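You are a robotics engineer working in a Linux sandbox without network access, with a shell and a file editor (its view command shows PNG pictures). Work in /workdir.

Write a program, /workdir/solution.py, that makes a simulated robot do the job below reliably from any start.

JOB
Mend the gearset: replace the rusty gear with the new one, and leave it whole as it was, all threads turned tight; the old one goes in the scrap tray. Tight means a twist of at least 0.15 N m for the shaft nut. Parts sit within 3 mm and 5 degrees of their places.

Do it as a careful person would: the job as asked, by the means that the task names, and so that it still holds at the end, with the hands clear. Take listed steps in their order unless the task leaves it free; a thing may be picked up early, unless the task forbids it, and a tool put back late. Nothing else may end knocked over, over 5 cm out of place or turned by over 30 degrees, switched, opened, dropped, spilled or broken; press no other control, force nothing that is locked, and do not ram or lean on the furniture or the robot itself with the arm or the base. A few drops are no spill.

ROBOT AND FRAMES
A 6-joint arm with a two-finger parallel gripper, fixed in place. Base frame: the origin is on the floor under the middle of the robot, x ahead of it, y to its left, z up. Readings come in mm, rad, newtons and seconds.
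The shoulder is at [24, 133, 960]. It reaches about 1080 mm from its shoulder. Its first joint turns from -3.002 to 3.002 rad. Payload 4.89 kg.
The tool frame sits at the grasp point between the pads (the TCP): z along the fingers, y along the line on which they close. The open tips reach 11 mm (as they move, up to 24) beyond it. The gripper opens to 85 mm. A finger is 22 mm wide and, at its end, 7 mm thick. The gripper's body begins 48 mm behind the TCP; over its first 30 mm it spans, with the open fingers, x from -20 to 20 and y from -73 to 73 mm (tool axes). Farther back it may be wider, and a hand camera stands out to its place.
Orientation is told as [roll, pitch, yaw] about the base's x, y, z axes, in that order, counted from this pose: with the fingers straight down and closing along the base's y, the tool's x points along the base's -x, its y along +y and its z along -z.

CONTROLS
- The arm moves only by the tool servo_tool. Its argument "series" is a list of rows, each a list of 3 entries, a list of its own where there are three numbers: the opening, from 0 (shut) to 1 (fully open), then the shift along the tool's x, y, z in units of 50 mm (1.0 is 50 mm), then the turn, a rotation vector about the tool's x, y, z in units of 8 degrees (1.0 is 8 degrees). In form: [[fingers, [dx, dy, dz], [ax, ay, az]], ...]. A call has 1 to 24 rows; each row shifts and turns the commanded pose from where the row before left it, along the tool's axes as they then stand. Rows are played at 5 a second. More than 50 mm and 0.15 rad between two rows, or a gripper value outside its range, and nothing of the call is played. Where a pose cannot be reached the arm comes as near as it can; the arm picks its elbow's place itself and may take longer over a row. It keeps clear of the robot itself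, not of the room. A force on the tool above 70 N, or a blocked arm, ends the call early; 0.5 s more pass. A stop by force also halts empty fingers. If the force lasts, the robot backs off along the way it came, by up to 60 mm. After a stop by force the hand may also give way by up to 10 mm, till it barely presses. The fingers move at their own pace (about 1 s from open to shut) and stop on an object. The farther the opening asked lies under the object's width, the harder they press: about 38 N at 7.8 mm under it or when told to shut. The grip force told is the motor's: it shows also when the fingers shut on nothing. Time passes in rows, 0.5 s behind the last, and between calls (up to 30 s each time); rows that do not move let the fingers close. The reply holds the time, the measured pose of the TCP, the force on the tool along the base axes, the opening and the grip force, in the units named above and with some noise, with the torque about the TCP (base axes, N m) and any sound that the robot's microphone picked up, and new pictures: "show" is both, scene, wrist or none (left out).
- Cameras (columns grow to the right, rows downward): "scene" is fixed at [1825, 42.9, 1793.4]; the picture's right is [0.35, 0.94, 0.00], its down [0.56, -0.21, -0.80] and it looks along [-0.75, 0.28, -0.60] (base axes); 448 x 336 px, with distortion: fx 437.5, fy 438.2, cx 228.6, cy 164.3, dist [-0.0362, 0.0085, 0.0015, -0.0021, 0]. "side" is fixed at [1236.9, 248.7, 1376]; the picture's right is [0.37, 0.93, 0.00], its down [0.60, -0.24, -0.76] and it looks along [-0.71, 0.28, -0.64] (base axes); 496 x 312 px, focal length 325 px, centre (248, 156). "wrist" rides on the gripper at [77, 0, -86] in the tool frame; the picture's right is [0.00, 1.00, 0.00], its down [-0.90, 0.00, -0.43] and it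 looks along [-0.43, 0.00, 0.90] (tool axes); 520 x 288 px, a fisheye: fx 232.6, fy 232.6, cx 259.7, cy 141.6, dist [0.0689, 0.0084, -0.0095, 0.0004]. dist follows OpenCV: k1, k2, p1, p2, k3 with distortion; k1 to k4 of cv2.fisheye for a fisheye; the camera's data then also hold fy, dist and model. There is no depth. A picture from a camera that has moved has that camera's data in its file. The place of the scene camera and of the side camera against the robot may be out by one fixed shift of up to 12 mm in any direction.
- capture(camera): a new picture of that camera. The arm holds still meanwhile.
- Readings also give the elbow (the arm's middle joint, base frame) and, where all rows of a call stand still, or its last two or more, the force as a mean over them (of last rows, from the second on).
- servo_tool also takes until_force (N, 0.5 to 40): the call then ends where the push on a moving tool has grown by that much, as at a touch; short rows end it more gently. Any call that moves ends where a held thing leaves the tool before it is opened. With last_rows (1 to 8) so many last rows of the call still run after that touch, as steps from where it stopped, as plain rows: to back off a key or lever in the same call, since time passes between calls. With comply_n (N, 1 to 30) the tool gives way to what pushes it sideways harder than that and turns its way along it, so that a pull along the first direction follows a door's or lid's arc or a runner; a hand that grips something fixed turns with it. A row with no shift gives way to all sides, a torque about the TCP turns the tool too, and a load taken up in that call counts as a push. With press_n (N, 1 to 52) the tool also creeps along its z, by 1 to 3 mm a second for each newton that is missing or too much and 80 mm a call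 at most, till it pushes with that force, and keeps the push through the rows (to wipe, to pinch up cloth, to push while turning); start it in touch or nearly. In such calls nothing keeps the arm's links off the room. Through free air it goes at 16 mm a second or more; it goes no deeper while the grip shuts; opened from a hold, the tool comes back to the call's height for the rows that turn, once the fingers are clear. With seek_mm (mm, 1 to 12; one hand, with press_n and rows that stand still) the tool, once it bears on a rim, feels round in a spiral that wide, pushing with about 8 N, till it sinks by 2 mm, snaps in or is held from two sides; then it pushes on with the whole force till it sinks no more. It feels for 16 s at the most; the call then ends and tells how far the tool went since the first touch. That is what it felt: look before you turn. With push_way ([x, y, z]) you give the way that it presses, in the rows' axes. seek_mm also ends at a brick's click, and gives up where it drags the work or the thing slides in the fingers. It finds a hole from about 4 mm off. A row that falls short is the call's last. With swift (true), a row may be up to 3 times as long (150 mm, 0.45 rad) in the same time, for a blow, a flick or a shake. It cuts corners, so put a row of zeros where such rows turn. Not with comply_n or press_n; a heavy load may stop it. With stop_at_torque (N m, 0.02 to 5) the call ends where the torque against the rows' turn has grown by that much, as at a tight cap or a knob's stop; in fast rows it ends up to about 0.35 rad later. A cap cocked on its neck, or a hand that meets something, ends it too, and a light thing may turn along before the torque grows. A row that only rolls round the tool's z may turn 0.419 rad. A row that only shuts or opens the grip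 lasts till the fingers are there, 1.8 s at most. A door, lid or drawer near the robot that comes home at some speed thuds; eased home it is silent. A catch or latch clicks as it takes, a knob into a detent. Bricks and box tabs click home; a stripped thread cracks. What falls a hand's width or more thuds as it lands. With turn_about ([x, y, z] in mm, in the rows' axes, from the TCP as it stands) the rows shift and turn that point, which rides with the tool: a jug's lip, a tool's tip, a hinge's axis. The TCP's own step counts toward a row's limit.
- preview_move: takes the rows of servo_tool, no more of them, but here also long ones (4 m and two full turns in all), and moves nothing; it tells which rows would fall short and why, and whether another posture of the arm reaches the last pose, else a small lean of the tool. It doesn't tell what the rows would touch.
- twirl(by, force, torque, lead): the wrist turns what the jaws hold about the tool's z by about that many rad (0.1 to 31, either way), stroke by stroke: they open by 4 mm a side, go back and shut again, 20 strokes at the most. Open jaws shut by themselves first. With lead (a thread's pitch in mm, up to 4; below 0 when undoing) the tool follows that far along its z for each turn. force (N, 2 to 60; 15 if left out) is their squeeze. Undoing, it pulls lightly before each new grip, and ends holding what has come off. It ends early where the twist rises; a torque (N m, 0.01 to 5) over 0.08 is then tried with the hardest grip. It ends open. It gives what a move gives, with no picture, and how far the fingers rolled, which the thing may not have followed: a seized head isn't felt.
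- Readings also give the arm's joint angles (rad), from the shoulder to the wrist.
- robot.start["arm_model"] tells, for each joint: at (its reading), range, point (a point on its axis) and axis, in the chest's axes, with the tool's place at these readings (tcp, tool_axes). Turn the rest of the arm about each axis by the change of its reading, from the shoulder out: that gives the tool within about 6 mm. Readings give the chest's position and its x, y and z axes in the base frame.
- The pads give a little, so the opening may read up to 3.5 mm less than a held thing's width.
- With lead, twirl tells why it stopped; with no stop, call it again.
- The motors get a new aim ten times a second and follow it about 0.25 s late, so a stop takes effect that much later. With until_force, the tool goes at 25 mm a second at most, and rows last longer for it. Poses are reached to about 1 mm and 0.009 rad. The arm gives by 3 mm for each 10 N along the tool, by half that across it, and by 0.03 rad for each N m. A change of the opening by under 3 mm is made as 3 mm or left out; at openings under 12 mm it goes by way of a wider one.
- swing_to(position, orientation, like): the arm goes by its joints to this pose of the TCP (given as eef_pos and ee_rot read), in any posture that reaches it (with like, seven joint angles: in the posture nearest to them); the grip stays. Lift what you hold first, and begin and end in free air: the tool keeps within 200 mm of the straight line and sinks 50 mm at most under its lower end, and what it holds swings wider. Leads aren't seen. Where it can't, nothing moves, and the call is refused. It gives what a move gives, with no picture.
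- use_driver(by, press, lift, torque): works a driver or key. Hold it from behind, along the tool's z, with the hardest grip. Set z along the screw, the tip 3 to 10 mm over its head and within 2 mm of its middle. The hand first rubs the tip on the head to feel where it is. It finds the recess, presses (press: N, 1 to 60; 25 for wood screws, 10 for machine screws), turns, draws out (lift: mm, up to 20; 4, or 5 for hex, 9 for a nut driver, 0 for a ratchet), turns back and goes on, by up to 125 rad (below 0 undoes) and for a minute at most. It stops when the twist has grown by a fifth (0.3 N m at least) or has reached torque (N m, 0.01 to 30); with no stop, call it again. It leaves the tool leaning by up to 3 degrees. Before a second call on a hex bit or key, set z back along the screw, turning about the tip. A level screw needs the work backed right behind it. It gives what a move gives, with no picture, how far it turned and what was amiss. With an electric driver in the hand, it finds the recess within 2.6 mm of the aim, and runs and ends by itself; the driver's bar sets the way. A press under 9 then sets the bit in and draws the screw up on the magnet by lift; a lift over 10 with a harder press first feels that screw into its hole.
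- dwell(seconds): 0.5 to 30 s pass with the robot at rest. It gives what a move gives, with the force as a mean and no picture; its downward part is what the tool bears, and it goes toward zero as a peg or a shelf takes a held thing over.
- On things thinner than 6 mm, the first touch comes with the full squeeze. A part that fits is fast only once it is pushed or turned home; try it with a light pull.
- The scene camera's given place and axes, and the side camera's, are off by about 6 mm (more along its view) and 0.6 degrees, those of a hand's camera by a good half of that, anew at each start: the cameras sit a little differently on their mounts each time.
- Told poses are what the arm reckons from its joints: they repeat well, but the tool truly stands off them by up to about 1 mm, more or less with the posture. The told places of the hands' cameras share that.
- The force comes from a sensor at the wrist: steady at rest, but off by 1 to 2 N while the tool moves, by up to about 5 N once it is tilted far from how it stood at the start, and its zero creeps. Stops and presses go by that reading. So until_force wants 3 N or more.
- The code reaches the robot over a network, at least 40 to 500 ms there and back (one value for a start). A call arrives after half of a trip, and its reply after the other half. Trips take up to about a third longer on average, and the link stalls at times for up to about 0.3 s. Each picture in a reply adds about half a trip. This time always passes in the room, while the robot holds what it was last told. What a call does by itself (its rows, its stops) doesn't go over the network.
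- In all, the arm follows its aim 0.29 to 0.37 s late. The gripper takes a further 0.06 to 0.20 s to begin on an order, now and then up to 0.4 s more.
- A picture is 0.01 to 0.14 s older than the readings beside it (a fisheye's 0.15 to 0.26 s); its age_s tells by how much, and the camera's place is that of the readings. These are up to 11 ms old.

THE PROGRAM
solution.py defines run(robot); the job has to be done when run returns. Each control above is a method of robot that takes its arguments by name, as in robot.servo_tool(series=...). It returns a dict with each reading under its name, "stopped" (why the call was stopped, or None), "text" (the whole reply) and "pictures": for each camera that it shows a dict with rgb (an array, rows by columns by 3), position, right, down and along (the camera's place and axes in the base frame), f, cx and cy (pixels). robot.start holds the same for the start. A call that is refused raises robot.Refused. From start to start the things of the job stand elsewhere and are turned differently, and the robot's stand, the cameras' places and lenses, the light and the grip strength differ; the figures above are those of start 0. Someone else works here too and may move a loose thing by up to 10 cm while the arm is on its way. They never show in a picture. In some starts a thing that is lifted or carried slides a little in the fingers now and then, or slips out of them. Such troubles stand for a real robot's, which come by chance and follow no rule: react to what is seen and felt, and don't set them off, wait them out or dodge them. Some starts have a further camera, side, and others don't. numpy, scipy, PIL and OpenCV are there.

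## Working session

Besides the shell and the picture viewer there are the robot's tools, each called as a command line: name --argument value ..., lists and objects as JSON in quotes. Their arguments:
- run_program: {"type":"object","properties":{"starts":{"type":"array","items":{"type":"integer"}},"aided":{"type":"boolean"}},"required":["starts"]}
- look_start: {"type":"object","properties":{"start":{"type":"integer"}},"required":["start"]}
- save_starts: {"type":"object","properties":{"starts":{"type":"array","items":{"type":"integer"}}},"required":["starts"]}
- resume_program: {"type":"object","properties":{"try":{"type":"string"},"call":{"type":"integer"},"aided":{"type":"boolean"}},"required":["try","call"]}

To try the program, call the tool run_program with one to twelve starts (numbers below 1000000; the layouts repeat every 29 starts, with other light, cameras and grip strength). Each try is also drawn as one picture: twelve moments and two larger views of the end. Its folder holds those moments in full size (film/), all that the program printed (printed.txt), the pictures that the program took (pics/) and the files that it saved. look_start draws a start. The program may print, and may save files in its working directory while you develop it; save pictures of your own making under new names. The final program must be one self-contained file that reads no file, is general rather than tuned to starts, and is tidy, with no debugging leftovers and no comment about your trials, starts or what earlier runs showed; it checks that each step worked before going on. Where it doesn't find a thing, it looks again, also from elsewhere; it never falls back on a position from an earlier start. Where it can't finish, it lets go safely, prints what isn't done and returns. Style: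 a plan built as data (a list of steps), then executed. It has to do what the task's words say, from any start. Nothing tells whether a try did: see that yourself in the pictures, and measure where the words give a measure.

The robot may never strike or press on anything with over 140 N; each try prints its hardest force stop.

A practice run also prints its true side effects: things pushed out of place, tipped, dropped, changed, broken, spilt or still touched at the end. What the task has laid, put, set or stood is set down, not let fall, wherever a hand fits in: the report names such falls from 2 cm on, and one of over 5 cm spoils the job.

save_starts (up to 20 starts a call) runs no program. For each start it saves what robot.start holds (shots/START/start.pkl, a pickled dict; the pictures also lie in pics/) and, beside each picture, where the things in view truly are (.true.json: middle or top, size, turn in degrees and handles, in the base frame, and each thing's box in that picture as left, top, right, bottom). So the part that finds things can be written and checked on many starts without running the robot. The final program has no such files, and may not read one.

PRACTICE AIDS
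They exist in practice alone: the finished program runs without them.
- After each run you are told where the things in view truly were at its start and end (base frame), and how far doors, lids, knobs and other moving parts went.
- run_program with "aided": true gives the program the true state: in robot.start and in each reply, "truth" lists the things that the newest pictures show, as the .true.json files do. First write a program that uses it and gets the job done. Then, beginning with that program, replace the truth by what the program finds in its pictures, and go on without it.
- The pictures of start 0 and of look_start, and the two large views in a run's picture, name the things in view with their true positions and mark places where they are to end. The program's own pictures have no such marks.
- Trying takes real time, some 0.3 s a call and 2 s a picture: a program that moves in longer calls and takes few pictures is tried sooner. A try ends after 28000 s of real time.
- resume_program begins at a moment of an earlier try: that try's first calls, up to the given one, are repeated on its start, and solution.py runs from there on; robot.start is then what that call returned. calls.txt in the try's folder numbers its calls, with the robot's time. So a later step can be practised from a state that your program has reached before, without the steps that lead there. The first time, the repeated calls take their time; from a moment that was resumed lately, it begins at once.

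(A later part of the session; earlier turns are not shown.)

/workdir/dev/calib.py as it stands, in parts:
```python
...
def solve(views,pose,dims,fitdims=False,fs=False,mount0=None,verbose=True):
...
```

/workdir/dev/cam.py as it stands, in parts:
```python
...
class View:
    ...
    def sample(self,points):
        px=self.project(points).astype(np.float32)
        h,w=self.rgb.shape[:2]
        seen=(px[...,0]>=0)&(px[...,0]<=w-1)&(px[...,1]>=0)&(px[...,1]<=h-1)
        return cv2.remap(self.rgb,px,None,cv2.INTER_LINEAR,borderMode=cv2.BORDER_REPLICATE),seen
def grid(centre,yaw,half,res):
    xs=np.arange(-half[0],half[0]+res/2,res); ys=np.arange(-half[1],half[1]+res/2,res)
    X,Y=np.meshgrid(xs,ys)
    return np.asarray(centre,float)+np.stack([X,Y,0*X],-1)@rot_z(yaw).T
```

View /workdir/v/a.png

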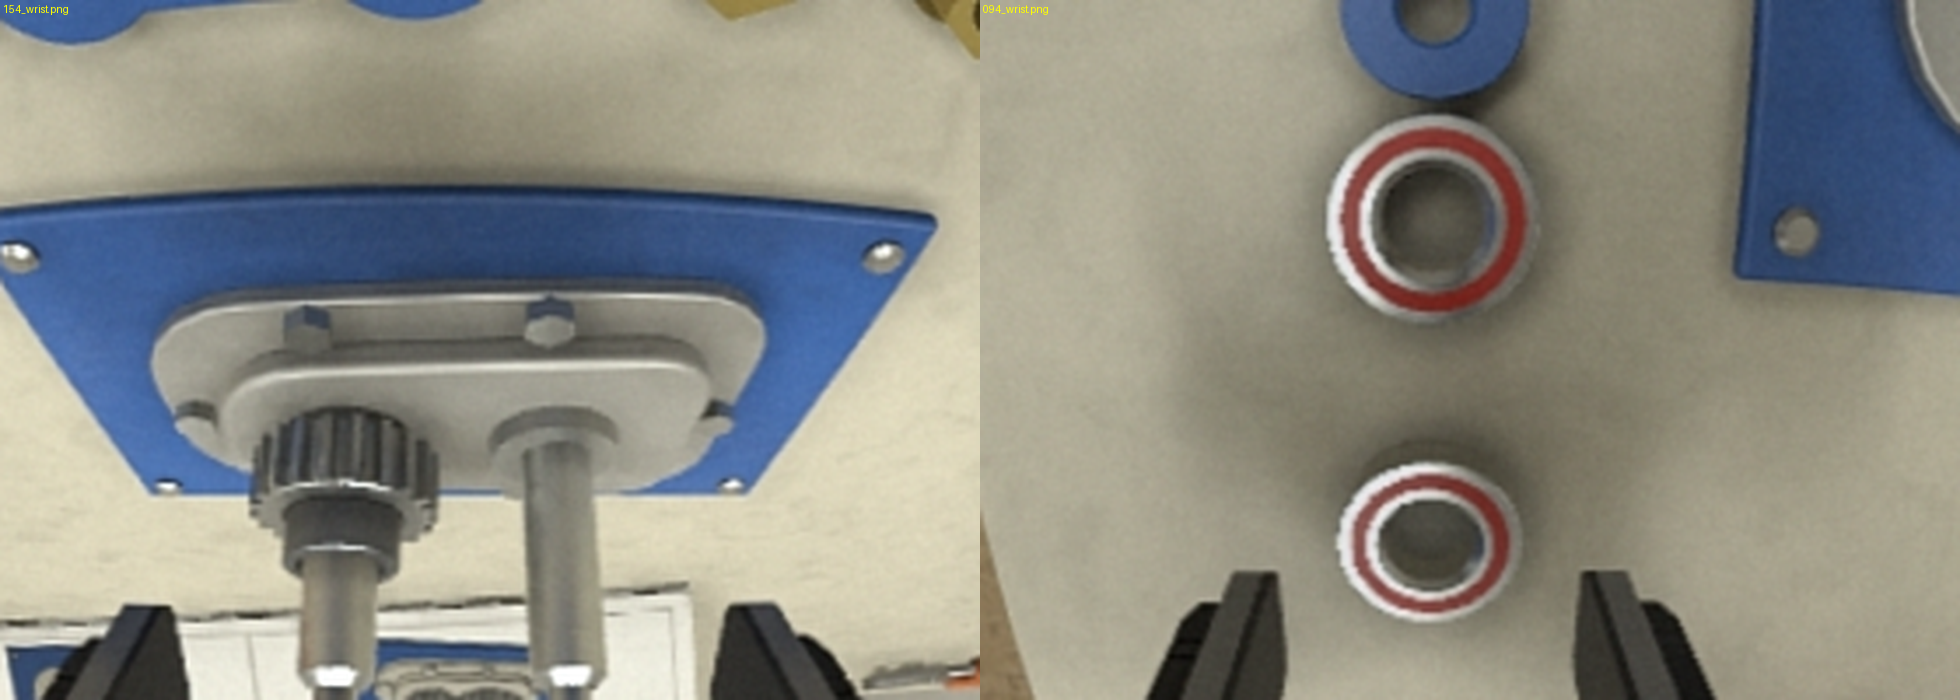

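```bash
cd /workdir/dev && cat > coarse.py <<'E'
import pickle,sys,json,time
from cam import *
def blueness(rgb):
    rgb=rgb+6.
    return np.log(rgb[...,2]/rgb[...,0])
def box(half,yaw,res,size):
    g=grid([0,0,0],-yaw,[size,size],res)
    return ((abs(g[...,0])<=half[0])&(abs(g[...,1])<=half[1])).astype(np.float32)
def find_plate(view,centre,half,res,yaws):
    pts=grid(centre,0,half,res)
    rgb,seen=view.sample(pts)
    b=blueness(rgb)
    ref=np.median(blueness(view.rgb)[view.rgb.sum(-1)>np.median(view.rgb.sum(-1))])
    blue=(np.clip((b-ref-.3)/.4,0,1)*seen).astype(np.float32)
    best=(-9,)
    size=res*round(150/res)
    for yaw in yaws:
        rim=box((98,63),yaw,res,size)-box((76,44),yaw,res,size)
        out=box((122,87),yaw,res,size)-box((104,69),yaw,res,size)
        core=box((66,36),yaw,res,size)
        k=rim/rim.sum()-1.5*out/out.sum()-.3*core/core.sum()
        sc=cv2.filter2D(blue,-1,k,borderType=cv2.BORDER_CONSTANT)
        i=np.unravel_index(sc.argmax(),sc.shape)
        if sc[i]>best[0]:
            m=sc.copy(); m[np.linalg.norm(pts-pts[i],axis=-1)<150]=-9
            best=(sc[i],pts[i],yaw,m.max())
    return best
if __name__=='__main__':
  np.set_printoptions(precision=1,suppress=True,linewidth=200)
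  for s in range(29):
    d=pickle.load(open(f'../shots/{s}/start.pkl','rb'))
    T={t['name']:t for c in d['pictures'] for t in json.load(open(f'../shots/{s}/pics/000_{c}.true.json'))['things']}
    b=T['bridge plate']; line=f'{s}'
    t=time.time()
    for c in ('scene','side','wrist'):
        if c not in d['pictures']: continue
        sc,p,yaw,m=find_plate(View(d['pictures'][c]),[60,0,723],[1000,1000],5,np.radians(np.arange(0,180,5)))
        line+=f' | {c} {sc:.2f} ({m:.2f}) err {np.linalg.norm(p[:2]-b["centre"][:2]):5.0f} {(np.degrees(yaw)-b["yaw"]+90)%180-90:3.0f}'
    print(line,'%.1f'%(time.time()-t))
E
python3 coarse.py
```

```text
0 | scene 0.66 (0.13) err    30   0 | side 0.73 (0.14) err    21   0 | wrist 0.76 (0.20) err     7   0 0.9
1 | scene 0.71 (0.22) err     7   0 | side 0.72 (0.13) err    11   0 | wrist 0.76 (0.16) err     5   0 0.9
2 | scene 0.93 (0.16) err     9   0 | side 0.78 (0.14) err     8   0 | wrist 0.84 (0.17) err     6   0 1.1
3 | scene 0.66 (0.15) err     0   0 | side 0.59 (0.14) err    11   0 | wrist 0.72 (0.15) err     5   0 0.9
4 | scene 0.86 (0.14) err    14   0 | side 0.71 (0.20) err    14   0 | wrist 0.60 (0.17) err     5   0 1.0
5 | scene 0.77 (0.17) err    10   0 | side 0.84 (0.20) err     0   0 | wrist 0.73 (0.18) err     5  -5 0.9
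6 | scene 0.57 (0.14) err    11   0 | side 0.56 (0.13) err    21   0 | wrist 0.79 (0.17) err     5   0 0.9
7 | scene 0.79 (0.14) err    18   0 | side 0.82 (0.13) err    10   0 | wrist 0.76 (0.16) err     5   0 0.9
8 | scene 0.92 (0.18) err     9   0 | side 0.90 (0.17) err     5   0 | wrist 0.83 (0.20) err     2   0 1.1
9 | scene 0.68 (0.17) err    29   0 | side 0.77 (0.15) err    11   0 | wrist 0.41 (0.28) err   262 -90 0.9
10 | scene 0.61 (0.16) err     5   0 | side 0.72 (0.16) err    10   0 | wrist 0.61 (0.19) err     7   0 0.9
11 | scene 0.81 (0.19) err    11   0 | side 0.78 (0.16) err     6   0 | wrist 0.14 (0.11) err  1227  80 1.0
12 | scene 0.84 (0.14) err    15   0 | side 0.75 (0.13) err    21   0 | wrist 0.74 (0.15) err     5   0 1.0
13 | scene 0.74 (0.14) err    22   0 | side 0.76 (0.17) err    10   0 | wrist 0.79 (0.16) err     5   0 0.9
14 | scene 0.79 (0.17) err    10   0 | side 0.65 (0.16) err    12   0 | wrist 0.82 (0.18) err     1   0 1.1
15 | scene 0.74 (0.24) err    21   0 | side 0.61 (0.13) err    18   0 | wrist 0.71 (0.15) err     7   0 0.8
16 | scene 0.80 (0.14) err    40   0 | side 0.80 (0.16) err    11   0 | wrist 0.74 (0.16) err     5   0 0.8
17 | scene 0.73 (0.14) err    21   0 | side 0.74 (0.14) err    18   0 | wrist 0.79 (0.15) err     5   0 0.8
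18 | scene 0.62 (0.23) err    11   5 | side 0.73 (0.17) err    18   0 | wrist 0.69 (0.34) err     5   0 0.8
19 | scene 0.60 (0.20) err    29   0 | side 0.62 (0.16) err    13   0 | wrist 0.45 (0.18) err     4   0 1.1
20 | scene 0.69 (0.15) err    27   0 | side 0.77 (0.17) err    11   0 | wrist 0.70 (0.16) err     5   0 0.9
21 | scene 0.82 (0.14) err    25   0 | side 0.79 (0.16) err     5   0 | wrist 0.71 (0.15) err     5   0 0.9
22 | scene 0.80 (0.15) err     0   0 | side 0.77 (0.23) err     5   0 | wrist 0.64 (0.18) err     5   0 1.0
23 | scene 0.72 (0.15) err    10   0 | side 0.67 (0.20) err     5   0 | wrist 0.81 (0.16) err    11   0 1.0
24 | scene 0.78 (0.18) err    33   0 | side 0.78 (0.17) err    12   0 | wrist 0.46 (0.15) err     1   0 1.2
25 | scene 0.82 (0.21) err    16   0 | side 0.82 (0.14) err     7   0 | wrist 0.57 (0.18) err     7   0 1.0
26 | scene 0.81 (0.16) err    11   0 | side 0.69 (0.13) err    10   0 | wrist 0.44 (0.33) err     5   0 1.0
27 | scene 0.78 (0.16) err     7   0 | side 0.78 (0.14) err    11   0 | wrist 0.65 (0.27) err     5   0 1.0
28 | scene 0.81 (0.17) err    15   0 | side 0.84 (0.16) err    16   0 | wrist 0.41 (0.15) err    11   0 1.0
```

```bash
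cd /workdir/dev && df -h /workdir | tail -1; du -sh ../runs; python3 - <<'E'
import pickle,numpy as np
print({(tuple(np.round(pickle.load(open(f'../shots/{s}/start.pkl','rb'))['chest position'])),round(pickle.load(open(f'../shots/{s}/start.pkl','rb'))['ee_rot'][2],2)) for s in range(29)})
for s in range(0,29,3):
    p=pickle.load(open(f'../shots/{s}/start.pkl','rb'))['pictures']['wrist']; print(p['rgb'].shape,p['f'],p['cx'],p['cy'],p.get('model'))
E
cat > map1.py <<'E'
import pickle
from cam import *
def tones(rgb):
    l=np.log(rgb+8.)
    return np.stack([l.mean(-1),l[...,0]-l[...,1],l[...,2]-l[...,:2].mean(-1)],-1)
out=[]
for s in range(30,42):
    o=pickle.load(open(f'../runs/010_start{s}/out.pkl','rb'))
    T={t['name']:t for _,r in o for t in r.get('truth',[])}
    b=T['bridge plate']
    pics=[r['pictures']['wrist'] for _,r in o if 'wrist' in r.get('pictures',{})]
    v=View(pics[1])
    pts=grid([*b['centre'][:2],720],np.radians(b['yaw']),[480,260],2)
    rgb,seen=v.sample(pts)
    t=tones(cv2.GaussianBlur(rgb,(0,0),1))
    near=seen&(np.linalg.norm(pts-[*b['centre'][:2],720],axis=-1)<210)
    t-=np.median(t[near],0)
    g=np.sqrt(sum(ndimage.gaussian_gradient_magnitude(t[...,i],1)**2 for i in range(3)))
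    im=np.stack([g*4000,abs(t[...,2])*1200,abs(t[...,1])*1200],-1)*seen[...,None]
    out.append(np.hstack([rgb*seen[...,None],np.clip(im,0,255)])[::-1])
M=np.vstack([np.hstack(out[i:i+2]) for i in range(0,12,2)])
cv2.imwrite('../v/a.png',M[...,::-1].astype(np.uint8))
E
python3 map1.py
```

```text
/dev/vda        252G  1.7G   80G   3% /
233M	../runs
{((np.float64(0.0), np.float64(-0.0), np.float64(960.0)), 0.0)}
(288, 520, 3) 232.6 259.7 141.6 fisheye
(288, 520, 3) 232.6 259.7 141.6 fisheye
(288, 520, 3) 232.6 259.7 141.6 fisheye
(288, 520, 3) 232.6 259.7 141.6 fisheye
(288, 520, 3) 232.6 259.7 141.6 fisheye
(288, 520, 3) 232.6 259.7 141.6 fisheye
(288, 520, 3) 232.6 259.7 141.6 fisheye
(288, 520, 3) 232.6 259.7 141.6 fisheye
(288, 520, 3) 232.6 259.7 141.6 fisheye
(288, 520, 3) 232.6 259.7 141.6 fisheye
```

View /workdir/v/a.png

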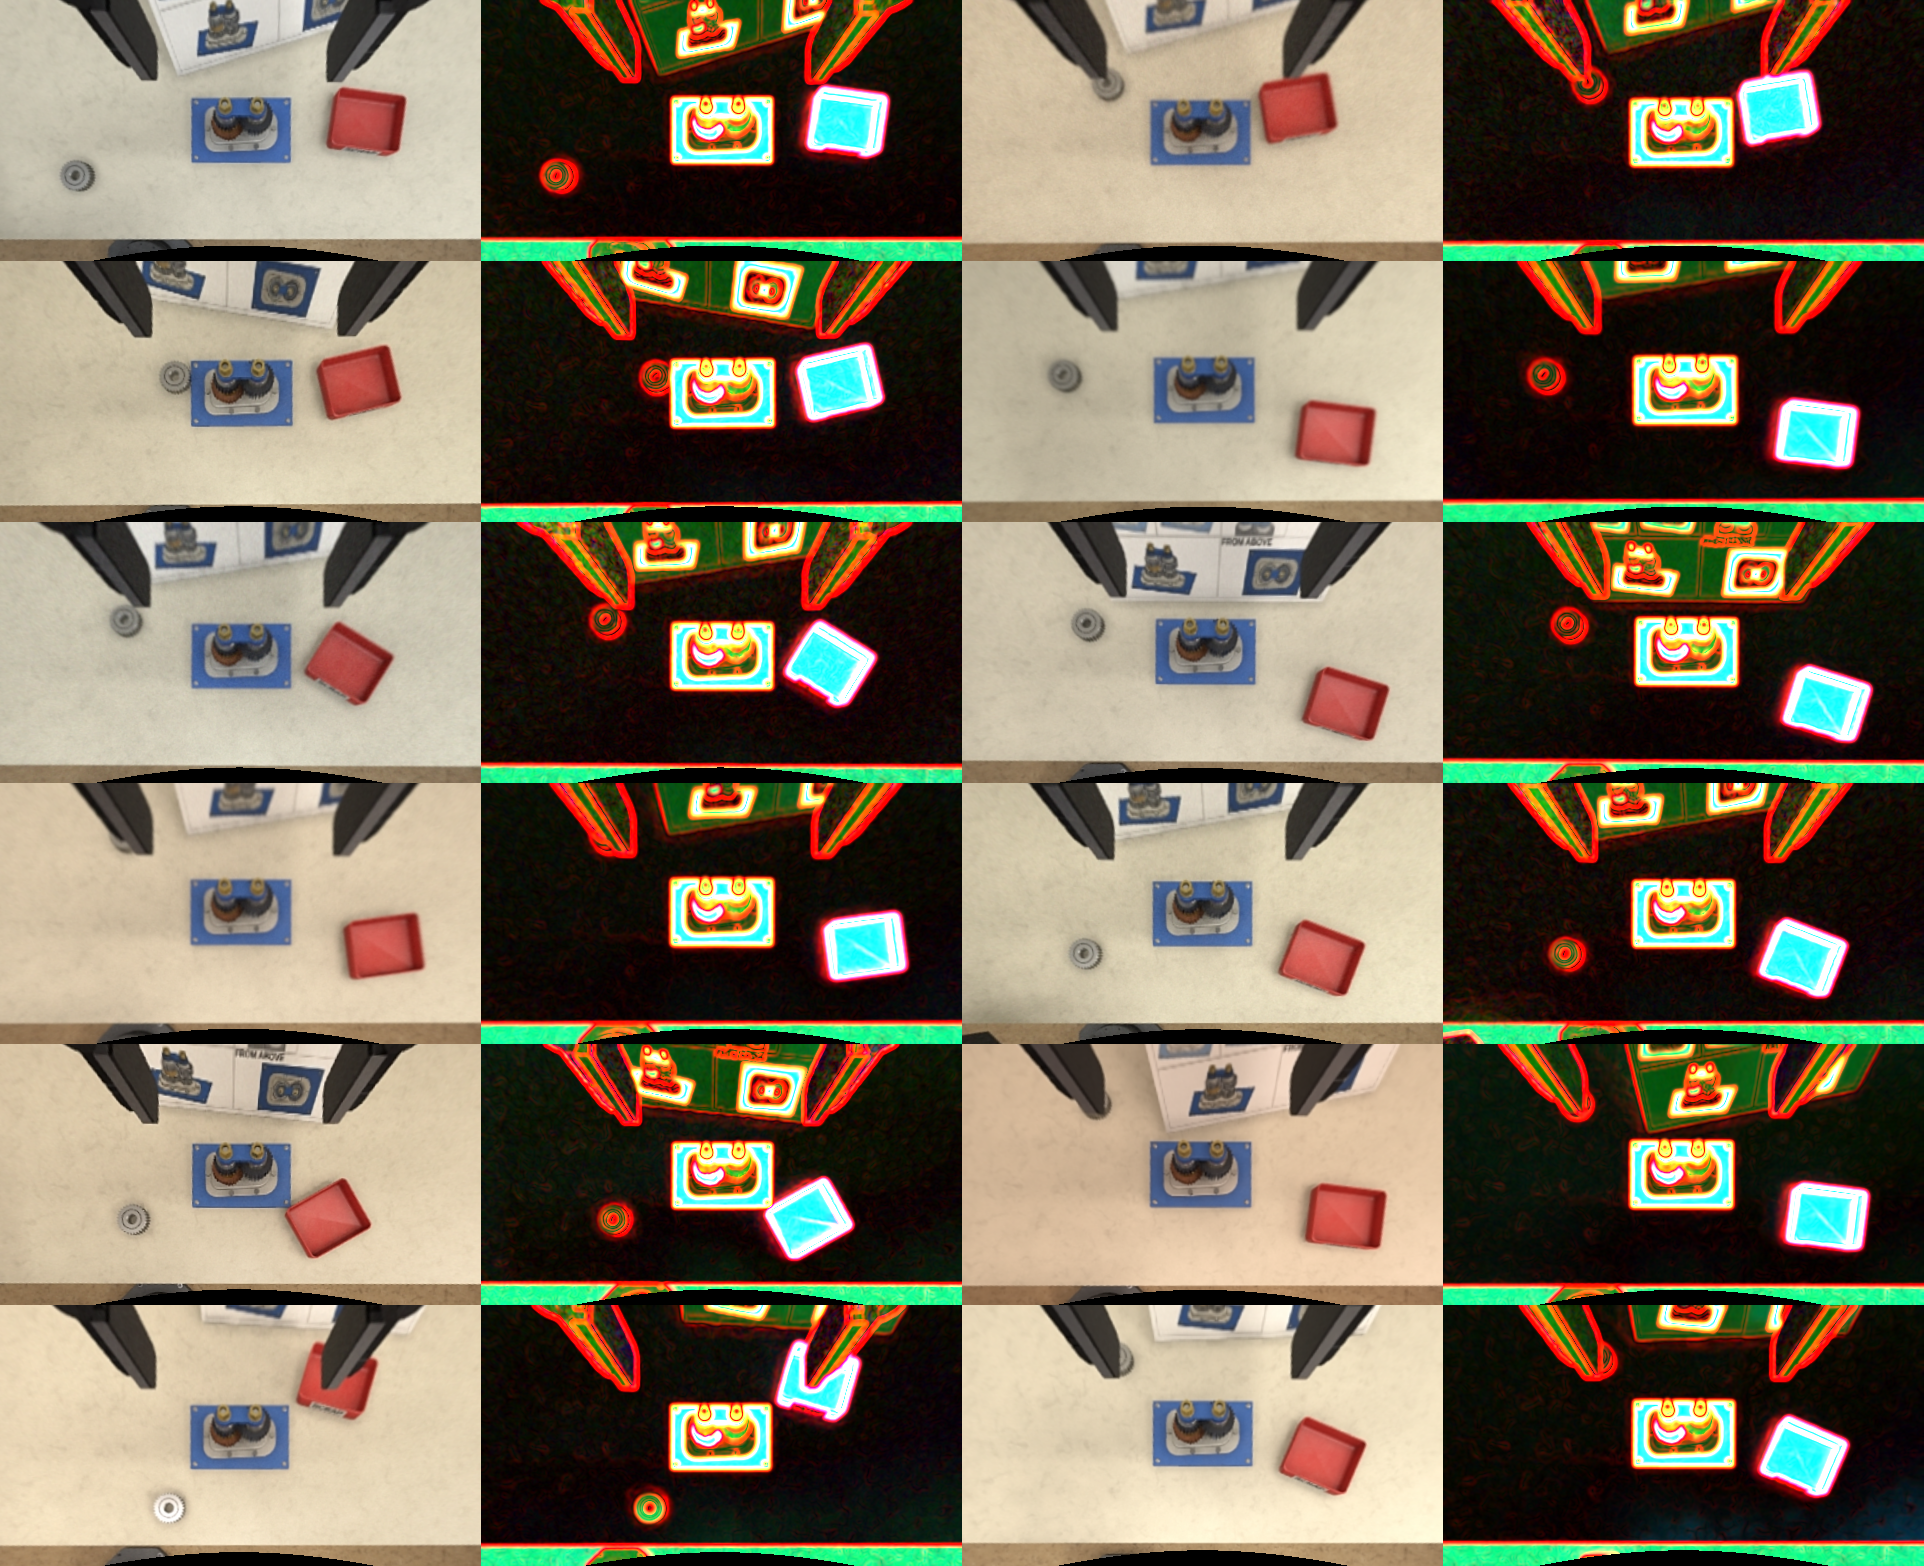

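```bash
cd /workdir/dev && python3 - <<'E'
import pickle
from calib import *
np.set_printoptions(precision=2,suppress=True,linewidth=200)
o=pickle.load(open('../runs/007_start0/out.pkl','rb'))
P=[(t,r) for t,r in o if 'wrist' in r.get('pictures',{})]
print(len(P))
idx=[0,1,2,11,len(P)-4,len(P)-3,len(P)-2,len(P)-1]
for th in (2,3,4,5):
    views=[View(P[i][1]['pictures']['wrist']) for i in idx]
    x,r=solve(views,np.array([540,490,720+th,0.]),[99.7,64.7,th],fitdims=True)
    print(th,x,np.degrees(x[7:10]),[round(np.median(abs(q))*1.48,2) for q in r],[len(q) for q in r])
    if th==4: X=x
out=[]
for i,z in ((-2,729),(-2,742),(-1,736)):
    v=View(P[i][1]['pictures']['wrist'],X[4:11])
    c=[540,490,z] if i==-2 else [540,305,z]
    rgb,seen=v.sample(grid(c,0,[110,75] if i==-2 else [200,40],.25 if i==-2 else .227))
    rgb=rgb*seen[...,None]
    h,w=rgb.shape[:2]
    if i==-2:
        rgb[::40]*=.6; rgb[:,::40]*=.6
    out.append(rgb[::-1])
top=np.hstack(out[:2]); b=out[2]; b=cv2.resize(b,(top.shape[1],b.shape[0]))
cv2.imwrite('../v/a.png',np.vstack([top,b])[...,::-1].astype(np.uint8))
E
```

```text
34
2 [539.78 489.91 722.    -0.     1.59   2.14  -1.89  -0.     0.    -0.    -0.    98.94  63.98   0.27  -0.38] [-0.12  0.13 -0.  ] [np.float64(0.5), np.float64(0.13), np.float64(0.09), np.float64(0.18), np.float64(0.17), np.float64(0.81), np.float64(0.51), np.float64(0.15)] [122, 116, 113, 72, 128, 108, 116, 102]
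3 [539.79 489.92 723.     0.     1.58   3.04  -2.57  -0.     0.    -0.    -0.    99.07  64.16   0.96  -0.17] [-0.    0.13 -0.01] [np.float64(0.5), np.float64(0.11), np.float64(0.09), np.float64(0.23), np.float64(0.19), np.float64(0.85), np.float64(0.49), np.float64(0.15)] [122, 116, 113, 71, 131, 107, 116, 95]
4 [539.97 489.77 724.     0.     1.46   3.91  -3.05   0.     0.    -0.    -0.    99.09  64.21   1.18  -0.03] [ 0.08  0.13 -0.04] [np.float64(0.5), np.float64(0.09), np.float64(0.09), np.float64(0.24), np.float64(0.19), np.float64(0.9), np.float64(0.48), np.float64(0.2)] [124, 116, 113, 71, 131, 107, 116, 88]
5 [540.19 489.58 725.     0.     1.27   4.72  -3.38   0.     0.    -0.    -0.    99.02  64.19   1.33   0.08] [ 0.14  0.14 -0.08] [np.float64(0.5), np.float64(0.13), np.float64(0.11), np.float64(0.22), np.float64(0.23), np.float64(0.97), np.float64(0.45), np.float64(0.2)] [123, 116, 113, 70, 133, 106, 116, 89]
```

View /workdir/v/a.png

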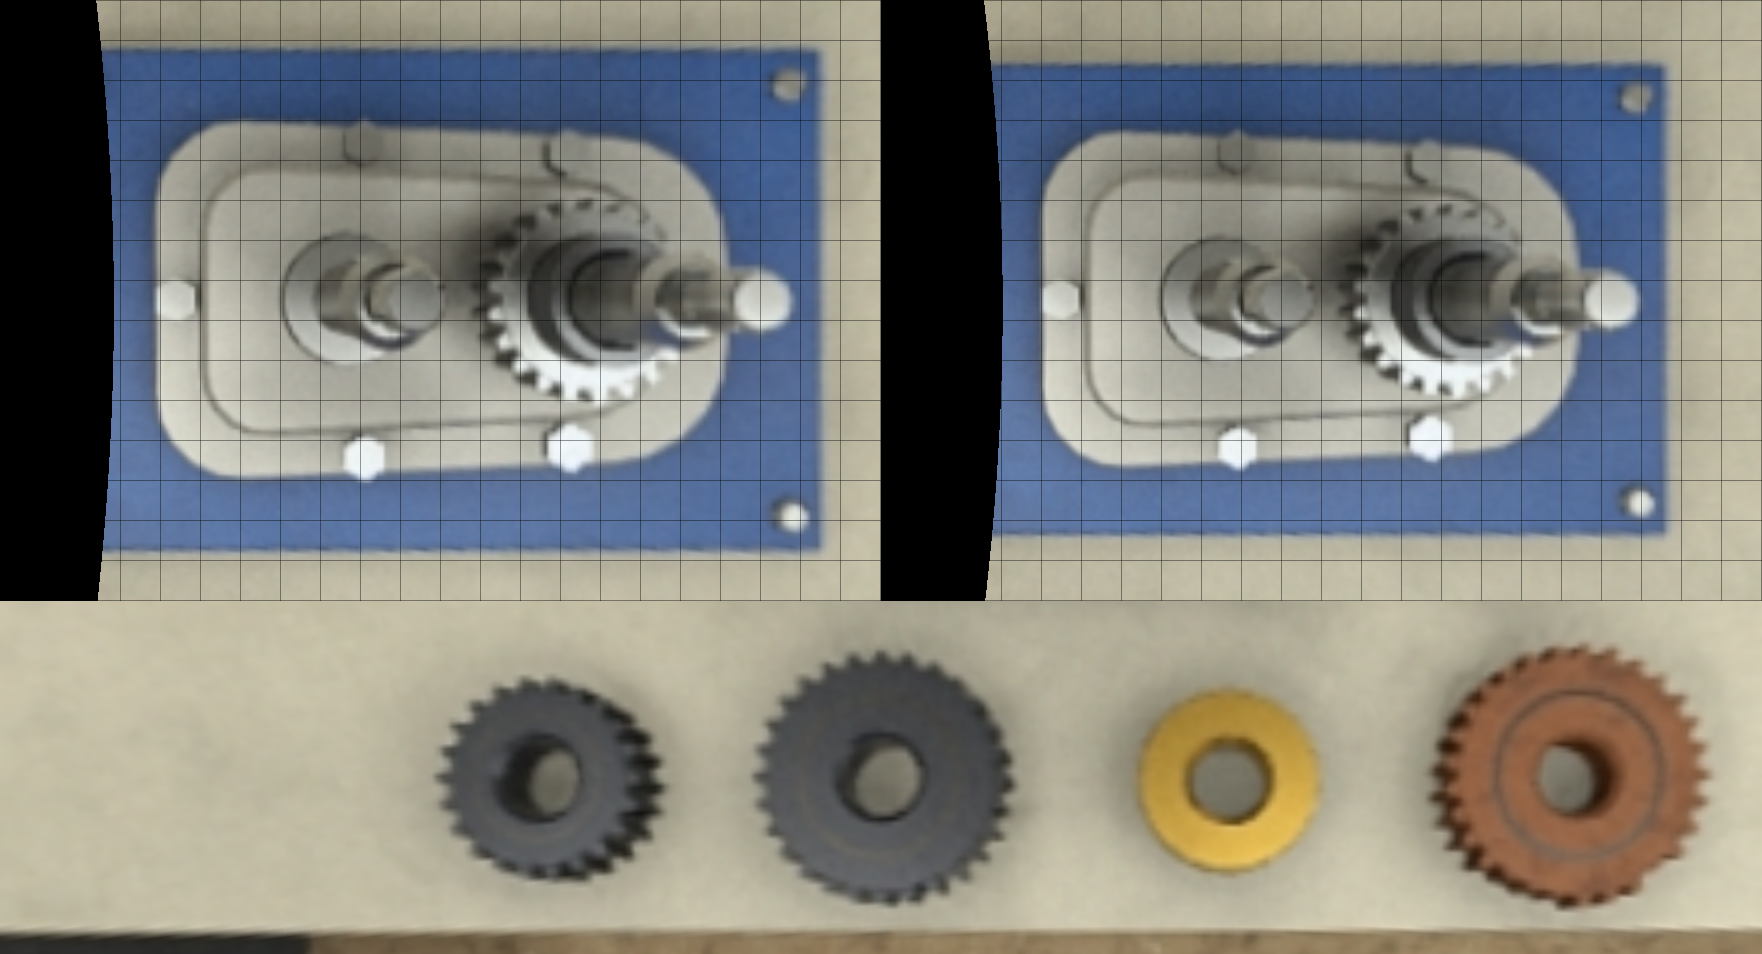

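```bash
cd /workdir/dev && cat > p1_base.py <<'E'
"""Mend the gearset: strip it down to the rusty gear, swap that gear, and build it up again.

Lengths are in mm, angles in rad. After the survey every place is told in the gearset's frame:
the origin lies on the bench under the middle of the base plate, x runs along the line of the
shafts, y away from the robot and z up.
"""
from collections import namedtuple
from dataclasses import dataclass

import cv2
import numpy as np
from scipy import ndimage, optimize
from scipy.spatial.transform import Rotation

# ---------------------------------------------------------------------------------------------
# The job
# ---------------------------------------------------------------------------------------------

# width: between the jaws; radius: of the whole outline; bite: fingertips above the underside;
# fold: how many times a turn the outline repeats (0 for a round part).
Shape = namedtuple("Shape", "kind colour width radius height bore bite fold")
NUT = Shape("nut", "brass", 19.5, 11.0, 13.0, 5.0, 3.6, 6)
BRIDGE = Shape("bridge", "blue", 22.0, 40.0, 9.0, 5.7, 2.0, 2)
BEARING = Shape("bearing", "red", 35.0, 17.5, 12.0, 8.7, 2.5, 0)
RING = Shape("ring", "brass", 42.0, 21.0, 12.0, 8.7, 2.5, 0)
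SMALL_GEAR = Shape("gear", "black", 43.0, 21.5, 16.0, 8.7, 2.5, 20)
LARGE_GEAR = Shape("gear", "black", 55.0, 27.5, 16.0, 8.7, 2.5, 26)
RUSTY_GEAR = Shape("gear", "rust", 57.0, 28.5, 16.0, 8.7, 8.5, 28)
NEW_GEAR = Shape("gear", "steel", 56.5, 28.5, 16.0, 8.7, 8.5, 28)

# name, shape, shaft (1: the rusty gear's, -1: the other, 0: both), height of its seat
PARTS = [
    ("first nut", NUT, 1, 90.0),
    ("second nut", NUT, -1, 90.0),
    ("bridge plate", BRIDGE, 0, 81.0),
    ("first bearing", BEARING, 1, 69.0),
    ("second bearing", BEARING, -1, 69.0),
    ("small black gear", SMALL_GEAR, 1, 53.0),
    ("large black gear", LARGE_GEAR, -1, 53.0),
    ("synchro ring", RING, 1, 41.0),
    ("rusty gear", RUSTY_GEAR, 1, 25.0),
    ("new gear", NEW_GEAR, 1, 25.0),
]

PLAN = [
    ("survey", None),
    ("take_off", "first nut"),
    ("take_off", "second nut"),
    ("take_off", "bridge plate"),
    ("take_off", "first bearing"),
    ("take_off", "second bearing"),
    ("take_off", "small black gear"),
    ("take_off", "large black gear"),
    ("take_off", "synchro ring"),
    ("scrap", "rusty gear"),
    ("put_on", "new gear"),
    ("put_on", "synchro ring"),
    ("put_on", "large black gear"),
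    ("put_on", "small black gear"),
    ("put_on", "second bearing"),
    ("put_on", "first bearing"),
    ("put_on", "bridge plate"),
    ("screw_on", "second nut"),
    ("screw_on", "first nut"),
    ("tighten", "second nut"),
    ("tighten", "first nut"),
    ("withdraw", None),
]

PLATE = (99.1, 64.15, 3.5)      # half length, half width, thickness
SHAFT_OFFSET = 25.0
SHAFT_TOP = 101.0
STACK_TOP = 103.0
PITCH = 1.5
NUT_TORQUE = 0.4
TRAY = (65.0, 55.0, 30.0)       # half length, half width, height
TRAY_FLOOR = 4.0
USUAL_BENCH = 720.0             # first guess only: the height is then measured and felt

TRAVEL = 146.0                  # TCP height at which a held part clears the gearset
HIGH = 320.0                    # TCP height that clears everything on the bench
CAMERA = np.array([77.0, 0.0, -86.0])
DOWN = np.diag([-1.0, 1.0, -1.0])
FULL = 85.0
QUARTER = np.pi / 2


class Trouble(Exception):
    """A step went wrong in a way that another go may mend."""


class Slipped(Trouble):
    """The held part is no longer between the fingers."""


class Unfinished(Exception):
    """The job cannot go on."""


@dataclass(eq=False)
class Part:
    name: str
    shape: Shape
    shaft: int
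    seat: float
    on_shaft: bool = True
    place: np.ndarray = None    # middle of the underside, where it was last seen lying loose
    turn: float = 0.0


def rot_z(angle):
    c, s = np.cos(angle), np.sin(angle)
    return np.array([[c, -s, 0.0], [s, c, 0.0], [0.0, 0.0, 1.0]])


def wrap(angle, period=2 * np.pi):
    return (angle + period / 2) % period - period / 2


def at_height(place, z):
    return np.array([place[0], place[1], z], float)


def apart(a, b):
    return float(np.hypot(a[0] - b[0], a[1] - b[1]))


def tip_reach(opening):
    """How far the fingertips stand beyond the TCP."""
    return float(np.interp(opening, (0, 20, 34, 42, 55, 65, 85),
                           (24.2, 24.4, 23.3, 22.4, 20.1, 17.7, 11.0)))


def grip_height(shape):
    """Height of the TCP over the underside of a part that is held as meant."""
    return shape.bite + tip_reach(shape.width)


class Frame:
    """An upright frame, given in the robot's base frame."""

    def __init__(self, origin=(0.0, 0.0, 0.0), yaw=0.0):
        self.origin, self.yaw, self.axes = np.array(origin, float), yaw, rot_z(yaw)

    def local(self, points):
        return (np.asarray(points, float) - self.origin) @ self.axes

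    def base(self, points):
        return self.origin + np.asarray(points, float) @ self.axes.T


class Pose:
    """The TCP's place, the tool's turn about the upright and its lean (a level rotation vector)."""

    def __init__(self, place, yaw=0.0, lean=(0.0, 0.0)):
        self.place, self.yaw, self.lean = np.array(place, float), float(yaw), np.array(lean, float)
        self.axes = Rotation.from_rotvec([*self.lean, 0.0]).as_matrix() @ rot_z(self.yaw) @ DOWN

    def at(self, z):
        return Pose(at_height(self.place, z), self.yaw, self.lean)

    def toward(self, other, share):
        return Pose(self.place + share * (other.place - self.place),
                    self.yaw + share * (other.yaw - self.yaw),
                    self.lean + share * (other.lean - self.lean))


def camera_pose(place, yaw):
    """The upright tool pose that puts the wrist camera at this place."""
    return Pose(np.asarray(place, float) - rot_z(yaw) @ DOWN @ CAMERA, yaw)


# ---------------------------------------------------------------------------------------------
# The arm
# ---------------------------------------------------------------------------------------------

class Arm:
    """Moves in absolute poses, on top of the robot's relative rows."""

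    UPPER_AND_FOREARM = 795.0
    SIDE_OFFSET = 133.3
    WRIST_OFFSET = 99.7
    HAND_LENGTH = 242.0
    WRIST_TURN = 2.85

    def __init__(self, robot):
        self.robot = robot
        self.reply = robot.start
        self.shoulder = np.add(robot.start["chest position"], robot.start["arm_model"]["point"][0])
        self.jaws = min(FULL, robot.start["opening"])
        self.held = None
        self.use_frame(Frame())

    def use_frame(self, frame):
        self.frame = frame
        self.aim = self.measured()

    @property
    def opening(self):
        return self.reply["opening"]

    @property
    def height(self):
        return self.reply["eef_pos"][2] - self.frame.origin[2]

    @property
    def force(self):
        return np.array(self.reply.get("mean force", self.reply["force"])) @ self.frame.axes

    def measured(self):
        axes = self.frame.axes.T @ Rotation.from_euler("xyz", self.reply["ee_rot"]).as_matrix()
        lean = np.cross([0.0, 0.0, 1.0], axes[:, 2])
        lean /= np.sinc(np.arccos(np.clip(axes[2, 2], -1, 1)) / np.pi)
        level = Rotation.from_rotvec(-lean).as_matrix() @ axes
        joints = self.reply["joint angles"]
        rough = joints[0] - joints[-1] - self.frame.yaw
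        yaw = rough + wrap(np.arctan2(level[1, 0], level[0, 0]) - rough)
        return Pose(self.frame.local(self.reply["eef_pos"]), yaw, lean[:2])

    def outward(self, place):
        """The level direction from the shoulder to a place."""
        way = at_height(place - self.frame.local(self.shoulder), 0.0)
        return way / np.linalg.norm(way)

    def reaches(self, pose):
        wrist = self.frame.base(pose.place - self.HAND_LENGTH * pose.axes[:, 2]) - self.shoulder
        far = np.hypot(wrist[0], wrist[1])
        if far < 300:
            return False
        out = np.sqrt(far ** 2 - self.SIDE_OFFSET ** 2) - self.WRIST_OFFSET
        first_joint = np.arctan2(wrist[1], wrist[0]) - np.arcsin(self.SIDE_OFFSET / far)
        return (np.hypot(out, wrist[2]) < self.UPPER_AND_FOREARM
                and abs(first_joint - self.frame.yaw - pose.yaw) < self.WRIST_TURN)

    def line(self, start, goal, step):
        turn = abs(goal.yaw - start.yaw) + np.linalg.norm(goal.lean - start.lean)
        count = int(np.ceil(max(np.linalg.norm(goal.place - start.place) / step, turn / 0.14, 1)))
        return [start.toward(goal, (i + 1) / count) for i in range(count)]

    def play(self, poses, **options):
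        """Run through the poses, a row each. Tells whether the robot stopped on the way."""
        for first in range(0, len(poses), 24):
            rows = []
            for pose in poses[first:first + 24]:
                shift = (pose.place - self.aim.place) @ self.aim.axes / 50.0
                turn = Rotation.from_matrix(self.aim.axes.T @ pose.axes).as_rotvec() / np.radians(8)
                rows.append([self.jaws / FULL, shift.round(7).tolist(), turn.round(7).tolist()])
                self.aim = pose
            self.reply = self.robot.servo_tool(series=rows, show="none", **options)
            stopped = bool(self.reply["stopped"])
            if stopped or "out of reach" in self.reply["text"]:
                self.aim = Pose(self.measured().place, self.aim.yaw, self.aim.lean)
            self.check_grip()
            if stopped:
                return True
        return False

    def check_grip(self):
        if self.held is not None and self.opening < self.held.shape.width - 4.5:
            name, self.held = self.held.name, None
            raise Slipped(f"the {name} left the fingers")

    def travel(self, goal, via=(), exact=False):
        """Move through free air. The last row drops and rolls a little, which settles the arm
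        on its aim, so that the measured pose can stand for the aim afterwards."""
        for _ in range(4):
            roll = np.copysign(0.03, goal.yaw - self.aim.yaw)
            near = Pose(goal.place + [0.0, 0.0, 4.0], goal.yaw - roll, goal.lean)
            stops = [self.aim, *via, near]
            step = 45.0 if self.held is None else 25.0
            poses = [pose for a, b in zip(stops, stops[1:]) for pose in self.line(a, b, step)]
            stopped = self.play(poses + [goal] * 3, until_force=None) if False else self.play(poses + [goal] * 3)
            self.aim, via = self.measured(), ()
            if stopped:
                raise Trouble("the arm was stopped on its way")
            off = apart(self.aim.place, goal.place)
            askew = np.linalg.norm(self.aim.lean - goal.lean) + abs(self.aim.yaw - goal.yaw) / 3
            if (off < 0.25 and askew < 0.004) if exact else (off < 3.0 and askew < 0.02):
                return
        if off > 3.0 or askew > 0.03:
            raise Trouble("the arm did not get where it was sent")

    def lower(self, z, force=5.0, step=4.0):
        """Go straight down to z, or till something is touched. Tells whether something was."""
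        return self.play(self.line(self.aim, self.aim.at(z), step), until_force=force)

    def rise(self, z, slowly=0.0):
        """Go straight up to z, the first stretch slowly."""
        if z > self.aim.place[2]:
            eased = self.aim.at(min(z, self.aim.place[2] + slowly))
            poses = self.line(self.aim, eased, 3.0) + self.line(eased, self.aim.at(z), 20.0)
            if self.play(poses):
                raise Trouble("the arm was stopped while lifting")

    def set_jaws(self, opening):
        self.jaws = float(np.clip(opening, 0.0, FULL))
        self.play([self.aim] * 3)

    def grip(self, part):
        """Close on the part. Tells whether something of its width is between the jaws."""
        self.set_jaws(part.shape.width - 9.0)
        if abs(self.opening - part.shape.width) < 2.0:
            self.held = part
        return self.held is part

    def release(self, opening):
        self.held = None
        self.set_jaws(opening)

    def press(self, force):
        self.play([self.aim] * 14, press_n=force)
        self.aim = Pose(self.measured().place, self.aim.yaw, self.aim.lean)

    def twirl(self, **options):
        """Turn a nut, and tell why the turning ended."""
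        self.held = None
        self.reply = self.robot.twirl(force=30, **options)
        self.aim = self.measured()
        self.jaws = min(FULL, self.opening)
        return self.reply["stopped"] or ""

    def picture(self, camera="wrist"):
        return self.robot.capture(camera=camera)["pictures"][camera]

E
sed -i 's/stopped = self.play(poses + \[goal\] \* 3, until_force=None) if False else self.play(poses + \[goal\] \* 3)/stopped = self.play(poses + [goal] * 3)/' p1_base.py
cat > p2_see.py <<'E'

# ---------------------------------------------------------------------------------------------
# Pictures
# ---------------------------------------------------------------------------------------------

class View:
    """A picture and its camera. mount corrects the camera's told place and axes."""

    def __init__(self, picture, frame, mount=np.zeros(6)):
        self.lens = picture
        self.rgb = np.asarray(picture["rgb"], np.float32)[..., :3]
        u, _, vt = np.linalg.svd(np.column_stack([picture[k] for k in ("right", "down", "along")]))
        self.told_axes = frame.axes.T @ u @ vt
        self.told_place = frame.local(picture["position"])
        self.usable = np.ones(self.rgb.shape[:2], np.uint8)
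        self.remount(mount)

    def remount(self, mount):
        self.place = self.told_place + self.told_axes @ mount[:3]
        self.axes = self.told_axes @ Rotation.from_rotvec(mount[3:]).as_matrix()

    def project(self, points):
        x, y, z = np.moveaxis((np.asarray(points, float) - self.place) @ self.axes, -1, 0)
        lens = self.lens
        if lens.get("model") == "fisheye":
            r = np.hypot(x, y) + 1e-9
            angle = np.arctan2(r, z)
            scale = angle * np.polyval([*lens["dist"][::-1], 1.0], angle ** 2) / r
            u, v, ahead = x * scale, y * scale, angle < 1.05
        else:
            u, v = x / np.maximum(z, 1.0), y / np.maximum(z, 1.0)
            r2 = u * u + v * v
            ahead = (z > 1.0) & (r2 < 1.5)
            if lens.get("dist") is not None:
                k1, k2, p1, p2, k3 = lens["dist"]
                scale = 1 + r2 * (k1 + r2 * (k2 + r2 * k3))
                u, v = (u * scale + 2 * p1 * u * v + p2 * (r2 + 2 * u * u),
                        v * scale + 2 * p2 * u * v + p1 * (r2 + 2 * v * v))
        pixels = np.stack([lens["cx"] + lens["f"] * u,
                           lens["cy"] + lens.get("fy", lens["f"]) * v], -1)
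        return np.where(ahead[..., None], pixels, -1000.0)

    def sample(self, points):
        """Colours at a 2-D array of points, and which of them the picture shows."""
        pixels = self.project(points).astype(np.float32)
        rgb = cv2.remap(self.rgb, pixels, None, cv2.INTER_LINEAR, borderMode=cv2.BORDER_REPLICATE)
        return rgb, cv2.remap(self.usable, pixels, None, cv2.INTER_NEAREST) > 0

    def hide_hand(self, pose, opening, held=None):
        """Mask the rows from the fingertips down, and the held part."""
        tips = [(11.0, side * opening / 2, tip_reach(opening)) for side in (-1, 1)]
        self.usable[int(self.project(pose.place + tips @ pose.axes.T)[:, 1].min()) - 8:] = 0
        if held is not None:
            angles = np.linspace(0, 2 * np.pi, 24)
            rim = [((held.radius + 5) * np.cos(a), (held.radius + 5) * np.sin(a), grip_height(held) - z)
                   for a in angles for z in (-3.0, held.height)]
            hull = cv2.convexHull(self.project(pose.place + rim @ pose.axes.T).astype(np.int32))
            cv2.fillConvexPoly(self.usable, hull, 0)


def grid(centre, half, cell):
    """A level grid of points: rows run along y, columns along x."""
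    x, y = np.meshgrid(*[cell * np.arange(-round(h / cell), round(h / cell) + 1) for h in half])
    return np.asarray(centre, float) + np.stack([x, y, np.zeros_like(x)], -1)


def box(half, yaw, cell, size):
    points = grid((0, 0, 0), (size, size), cell) @ rot_z(yaw)
    inside = np.minimum(half[0] - abs(points[..., 0]), half[1] - abs(points[..., 1]))
    return np.clip(inside / cell + 0.5, 0, 1).astype(np.float32)


def ramp(value, low, high):
    return np.clip((value - low) / (high - low), 0.0, 1.0)


def tones(rgb):
    """Brightness, redness and blueness on a log scale, so that a colour cast only shifts them."""
    r, g, b = np.moveaxis(np.log(rgb + 8.0), -1, 0)
    return np.stack([(r + g + b) / 3, r - g, b - (r + g) / 2], -1)


def bench_tones(values):
    """The tones of the bare bench: the commonest among the brighter of those given."""
    values = values.reshape(-1, 3)[::5]
    values = values[values[:, 0] >= np.median(values[:, 0]) - 0.3]
    middle = np.median(values, 0)
    for width in (0.15, 0.06):
        alike = np.abs(values[:, 1:] - middle[1:]).max(1) < width
        if alike.any():
            middle = np.median(values[alike], 0)
    return middle


def best_match(evidence, kernels):
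    """The best score of any kernel anywhere: score, row and column, index of the kernel."""
    scores = np.array([cv2.filter2D(evidence.astype(np.float32), -1, kernel,
                                    borderType=cv2.BORDER_CONSTANT) for kernel in kernels])
    index, row, column = np.unravel_index(scores.argmax(), scores.shape)
    return float(scores.max()), (row, column), index


def find_plate(view, centre, half, cell, yaws):
    """Search for the base plate's blue margin: score, place, yaw."""
    points = grid(centre, (half, half), cell)
    rgb, seen = view.sample(points)
    blueness = tones(rgb)[..., 2] - bench_tones(tones(view.rgb))[2]
    kernels = []
    for yaw in yaws:
        core, inner, plate, gap, around = (box(size, yaw, cell, 150) for size in (
            (66, 36), (76, 46), (98, 63), (104, 69), (122, 87)))
        margin, around = plate - inner, around - gap
        kernels.append(margin / margin.sum() - 1.5 * around / around.sum() - 0.3 * core / core.sum())
    score, where, index = best_match(ramp(blueness, 0.25, 0.6) * seen, kernels)
    return score, points[where], yaws[index]


def plate_outline(plate, view):
    """Points and outward normals on the plate's silhouette. plate: x, y, bench height, yaw."""
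    axes = rot_z(plate[3])
    eye = (view.place - plate[:3]) @ axes
    points, normals = [], []
    for side in range(4):
        normal, along, _ = rot_z(side * QUARTER).T
        out, length = PLATE[side % 2], PLATE[1 - side % 2]
        edge = normal * out + [0.0, 0.0, 0.0 if eye @ normal > out else PLATE[2]]
        points.append(edge + np.linspace(7 - length, length - 7, 40)[:, None] * along)
        normals.append(np.tile(normal, (40, 1)))
    return plate[:3] + np.concatenate(points) @ axes.T, np.concatenate(normals) @ axes.T


def plate_edges(plate, view, reach):
    """Pixels where blue gives way to bench near the outline, and which of them are sound."""
    points, normals = plate_outline(plate, view)
    steps = np.arange(-reach - 3, reach + 3.01, 0.25)
    rgb, seen = view.sample(points[:, None] + steps[:, None] * normals[:, None])
    if not seen.all(1).any():
        return view.project(points), np.zeros(len(points), bool)
    bench = np.median(rgb[seen.all(1), -1], 0) + 1.0
    blue = rgb[..., 2] / bench[2] - rgb[..., 0] / bench[0]
    steepest = 12 + ndimage.gaussian_filter1d(blue, 3, axis=1, order=1)[:, 12:-12].argmin(1)
    rows = np.arange(len(points))
    window = blue[rows[:, None], steepest[:, None] + np.arange(-12, 13)]
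    inside, outside = window[:, :3].mean(1), window[:, -3:].mean(1)
    share = (window - outside[:, None]) / np.maximum(inside - outside, 1e-3)[:, None]
    offset = 0.25 * share.sum(1) - 3.125
    sound = (seen.all(1) & (inside > max(0.15, 0.6 * np.median(inside))) & (abs(offset) < 1)
             & (abs(outside) < 0.2 * inside) & (rgb[rows, steepest + 12].sum(1) > 0.6 * bench.sum()))
    return view.project(points + (steps[steepest] + offset)[:, None] * normals), sound


def fit_plate(views, plate, height_doubt):
    """Fit the plate's pose and the wrist camera's true mount to the plate's edges in all views.
    Gives both, the edges' scatter in pixels and the share of the outline that was found."""
    prior = np.r_[plate, np.zeros(7)]
    doubt = np.array([50, 50, height_doubt, 1, 4, 4, 4, 0.01, 0.01, 0.01, 0.2])
    values = prior

    def misfit(trial):
        errors = []
        for view, (pixels, sound) in zip(views, edges):
            view.remount(trial[4:10])
            points, normals = plate_outline(trial[:4], view)
            start = view.project(points)
            along = view.project(points + np.cross([0, 0, 1], normals)) - start
            gap = pixels - start
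            across = (gap[:, 0] * along[:, 1] - gap[:, 1] * along[:, 0]) / (np.hypot(*along.T) + 1e-9)
            errors.append(across[sound] - trial[10])
        return np.concatenate(errors + [0.5 * (trial - prior) / doubt])

    for reach in (12, 6, 3, 2):
        for view in views:
            view.remount(values[4:10])
        edges = [plate_edges(values[:4], view, reach) for view in views]
        values = optimize.least_squares(misfit, values, loss="soft_l1", f_scale=0.3,
                                        x_scale=np.minimum(doubt, 1.0)).x
    scatter = 1.5 * np.median(abs(misfit(values)))
    return values[:4], values[4:10], scatter, np.mean([sound for _, sound in edges])


class TopView:
    """A picture redrawn as seen from above, true to scale at one height."""

    def __init__(self, view, centre, half, cell):
        self.cell = cell
        self.points = grid(centre, half, cell)
        rgb, self.seen = view.sample(self.points)
        whole = tones(view.rgb)[view.usable > 0]
        self.tones = (tones(rgb) - bench_tones(whole)).astype(np.float32)

    def smooth(self, image, width):
        return cv2.GaussianBlur(image.astype(np.float32), (0, 0), width / self.cell)

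    def busy(self, width):
        """How far from bare bench each point looks, 0 to 1."""
        light, red, blue = np.moveaxis(self.smooth(self.tones, width), -1, 0)
        slope = np.sqrt(sum(ndimage.gaussian_gradient_magnitude(layer, 0.7 * width / self.cell) ** 2
                            for layer in (light, red, blue))) * width / self.cell
        return np.maximum.reduce([ramp(slope, 0.01, 0.03), ramp(abs(blue), 0.05, 0.11),
                                  ramp(abs(red), 0.05, 0.11), ramp(-light, 0.5, 0.8)])

    def colour(self, name):
        """How well each point matches a part's colour, 0 to 1."""
        light, red, blue = np.moveaxis(self.tones, -1, 0)
        if name == "blue":
            match = ramp(blue, 0.3, 0.6)
        elif name == "red":
            match = ramp(red, 0.15, 0.45)
        elif name == "rust":
            match = ramp(red, 0.15, 0.3) * ramp(-light, 0.2, 0.45)
        elif name == "brass":
            match = ramp(-blue, 0.12, 0.35) * ramp(-red, -0.4, -0.25)
        elif name == "black":
            match = ramp(-light, 0.4, 0.7) * ramp(-abs(red), -0.25, -0.15) * ramp(-abs(blue - 0.2), -0.4, -0.3)
        else:
            match = self.busy(2.0) * ramp(light, -0.9, -0.6) * ramp(-abs(red), -0.16, -0.1) * ramp(-abs(blue - 0.1), -0.3, -0.2)
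        return match * self.seen


def find_tray(view, centre, half):
    """Search for the scrap tray: score, place, yaw of its long side."""
    top = TopView(view, at_height(centre, TRAY[2] / 2), half, 3.0)
    evidence = (2 * ramp(top.tones[..., 1], 0.25, 0.5) - 1) * top.seen
    yaws = np.radians(np.arange(-90, 90, 4))
    kernels = []
    for yaw in yaws:
        tray = box((TRAY[0] + 2, TRAY[1] + 2), yaw, 3.0, 110)
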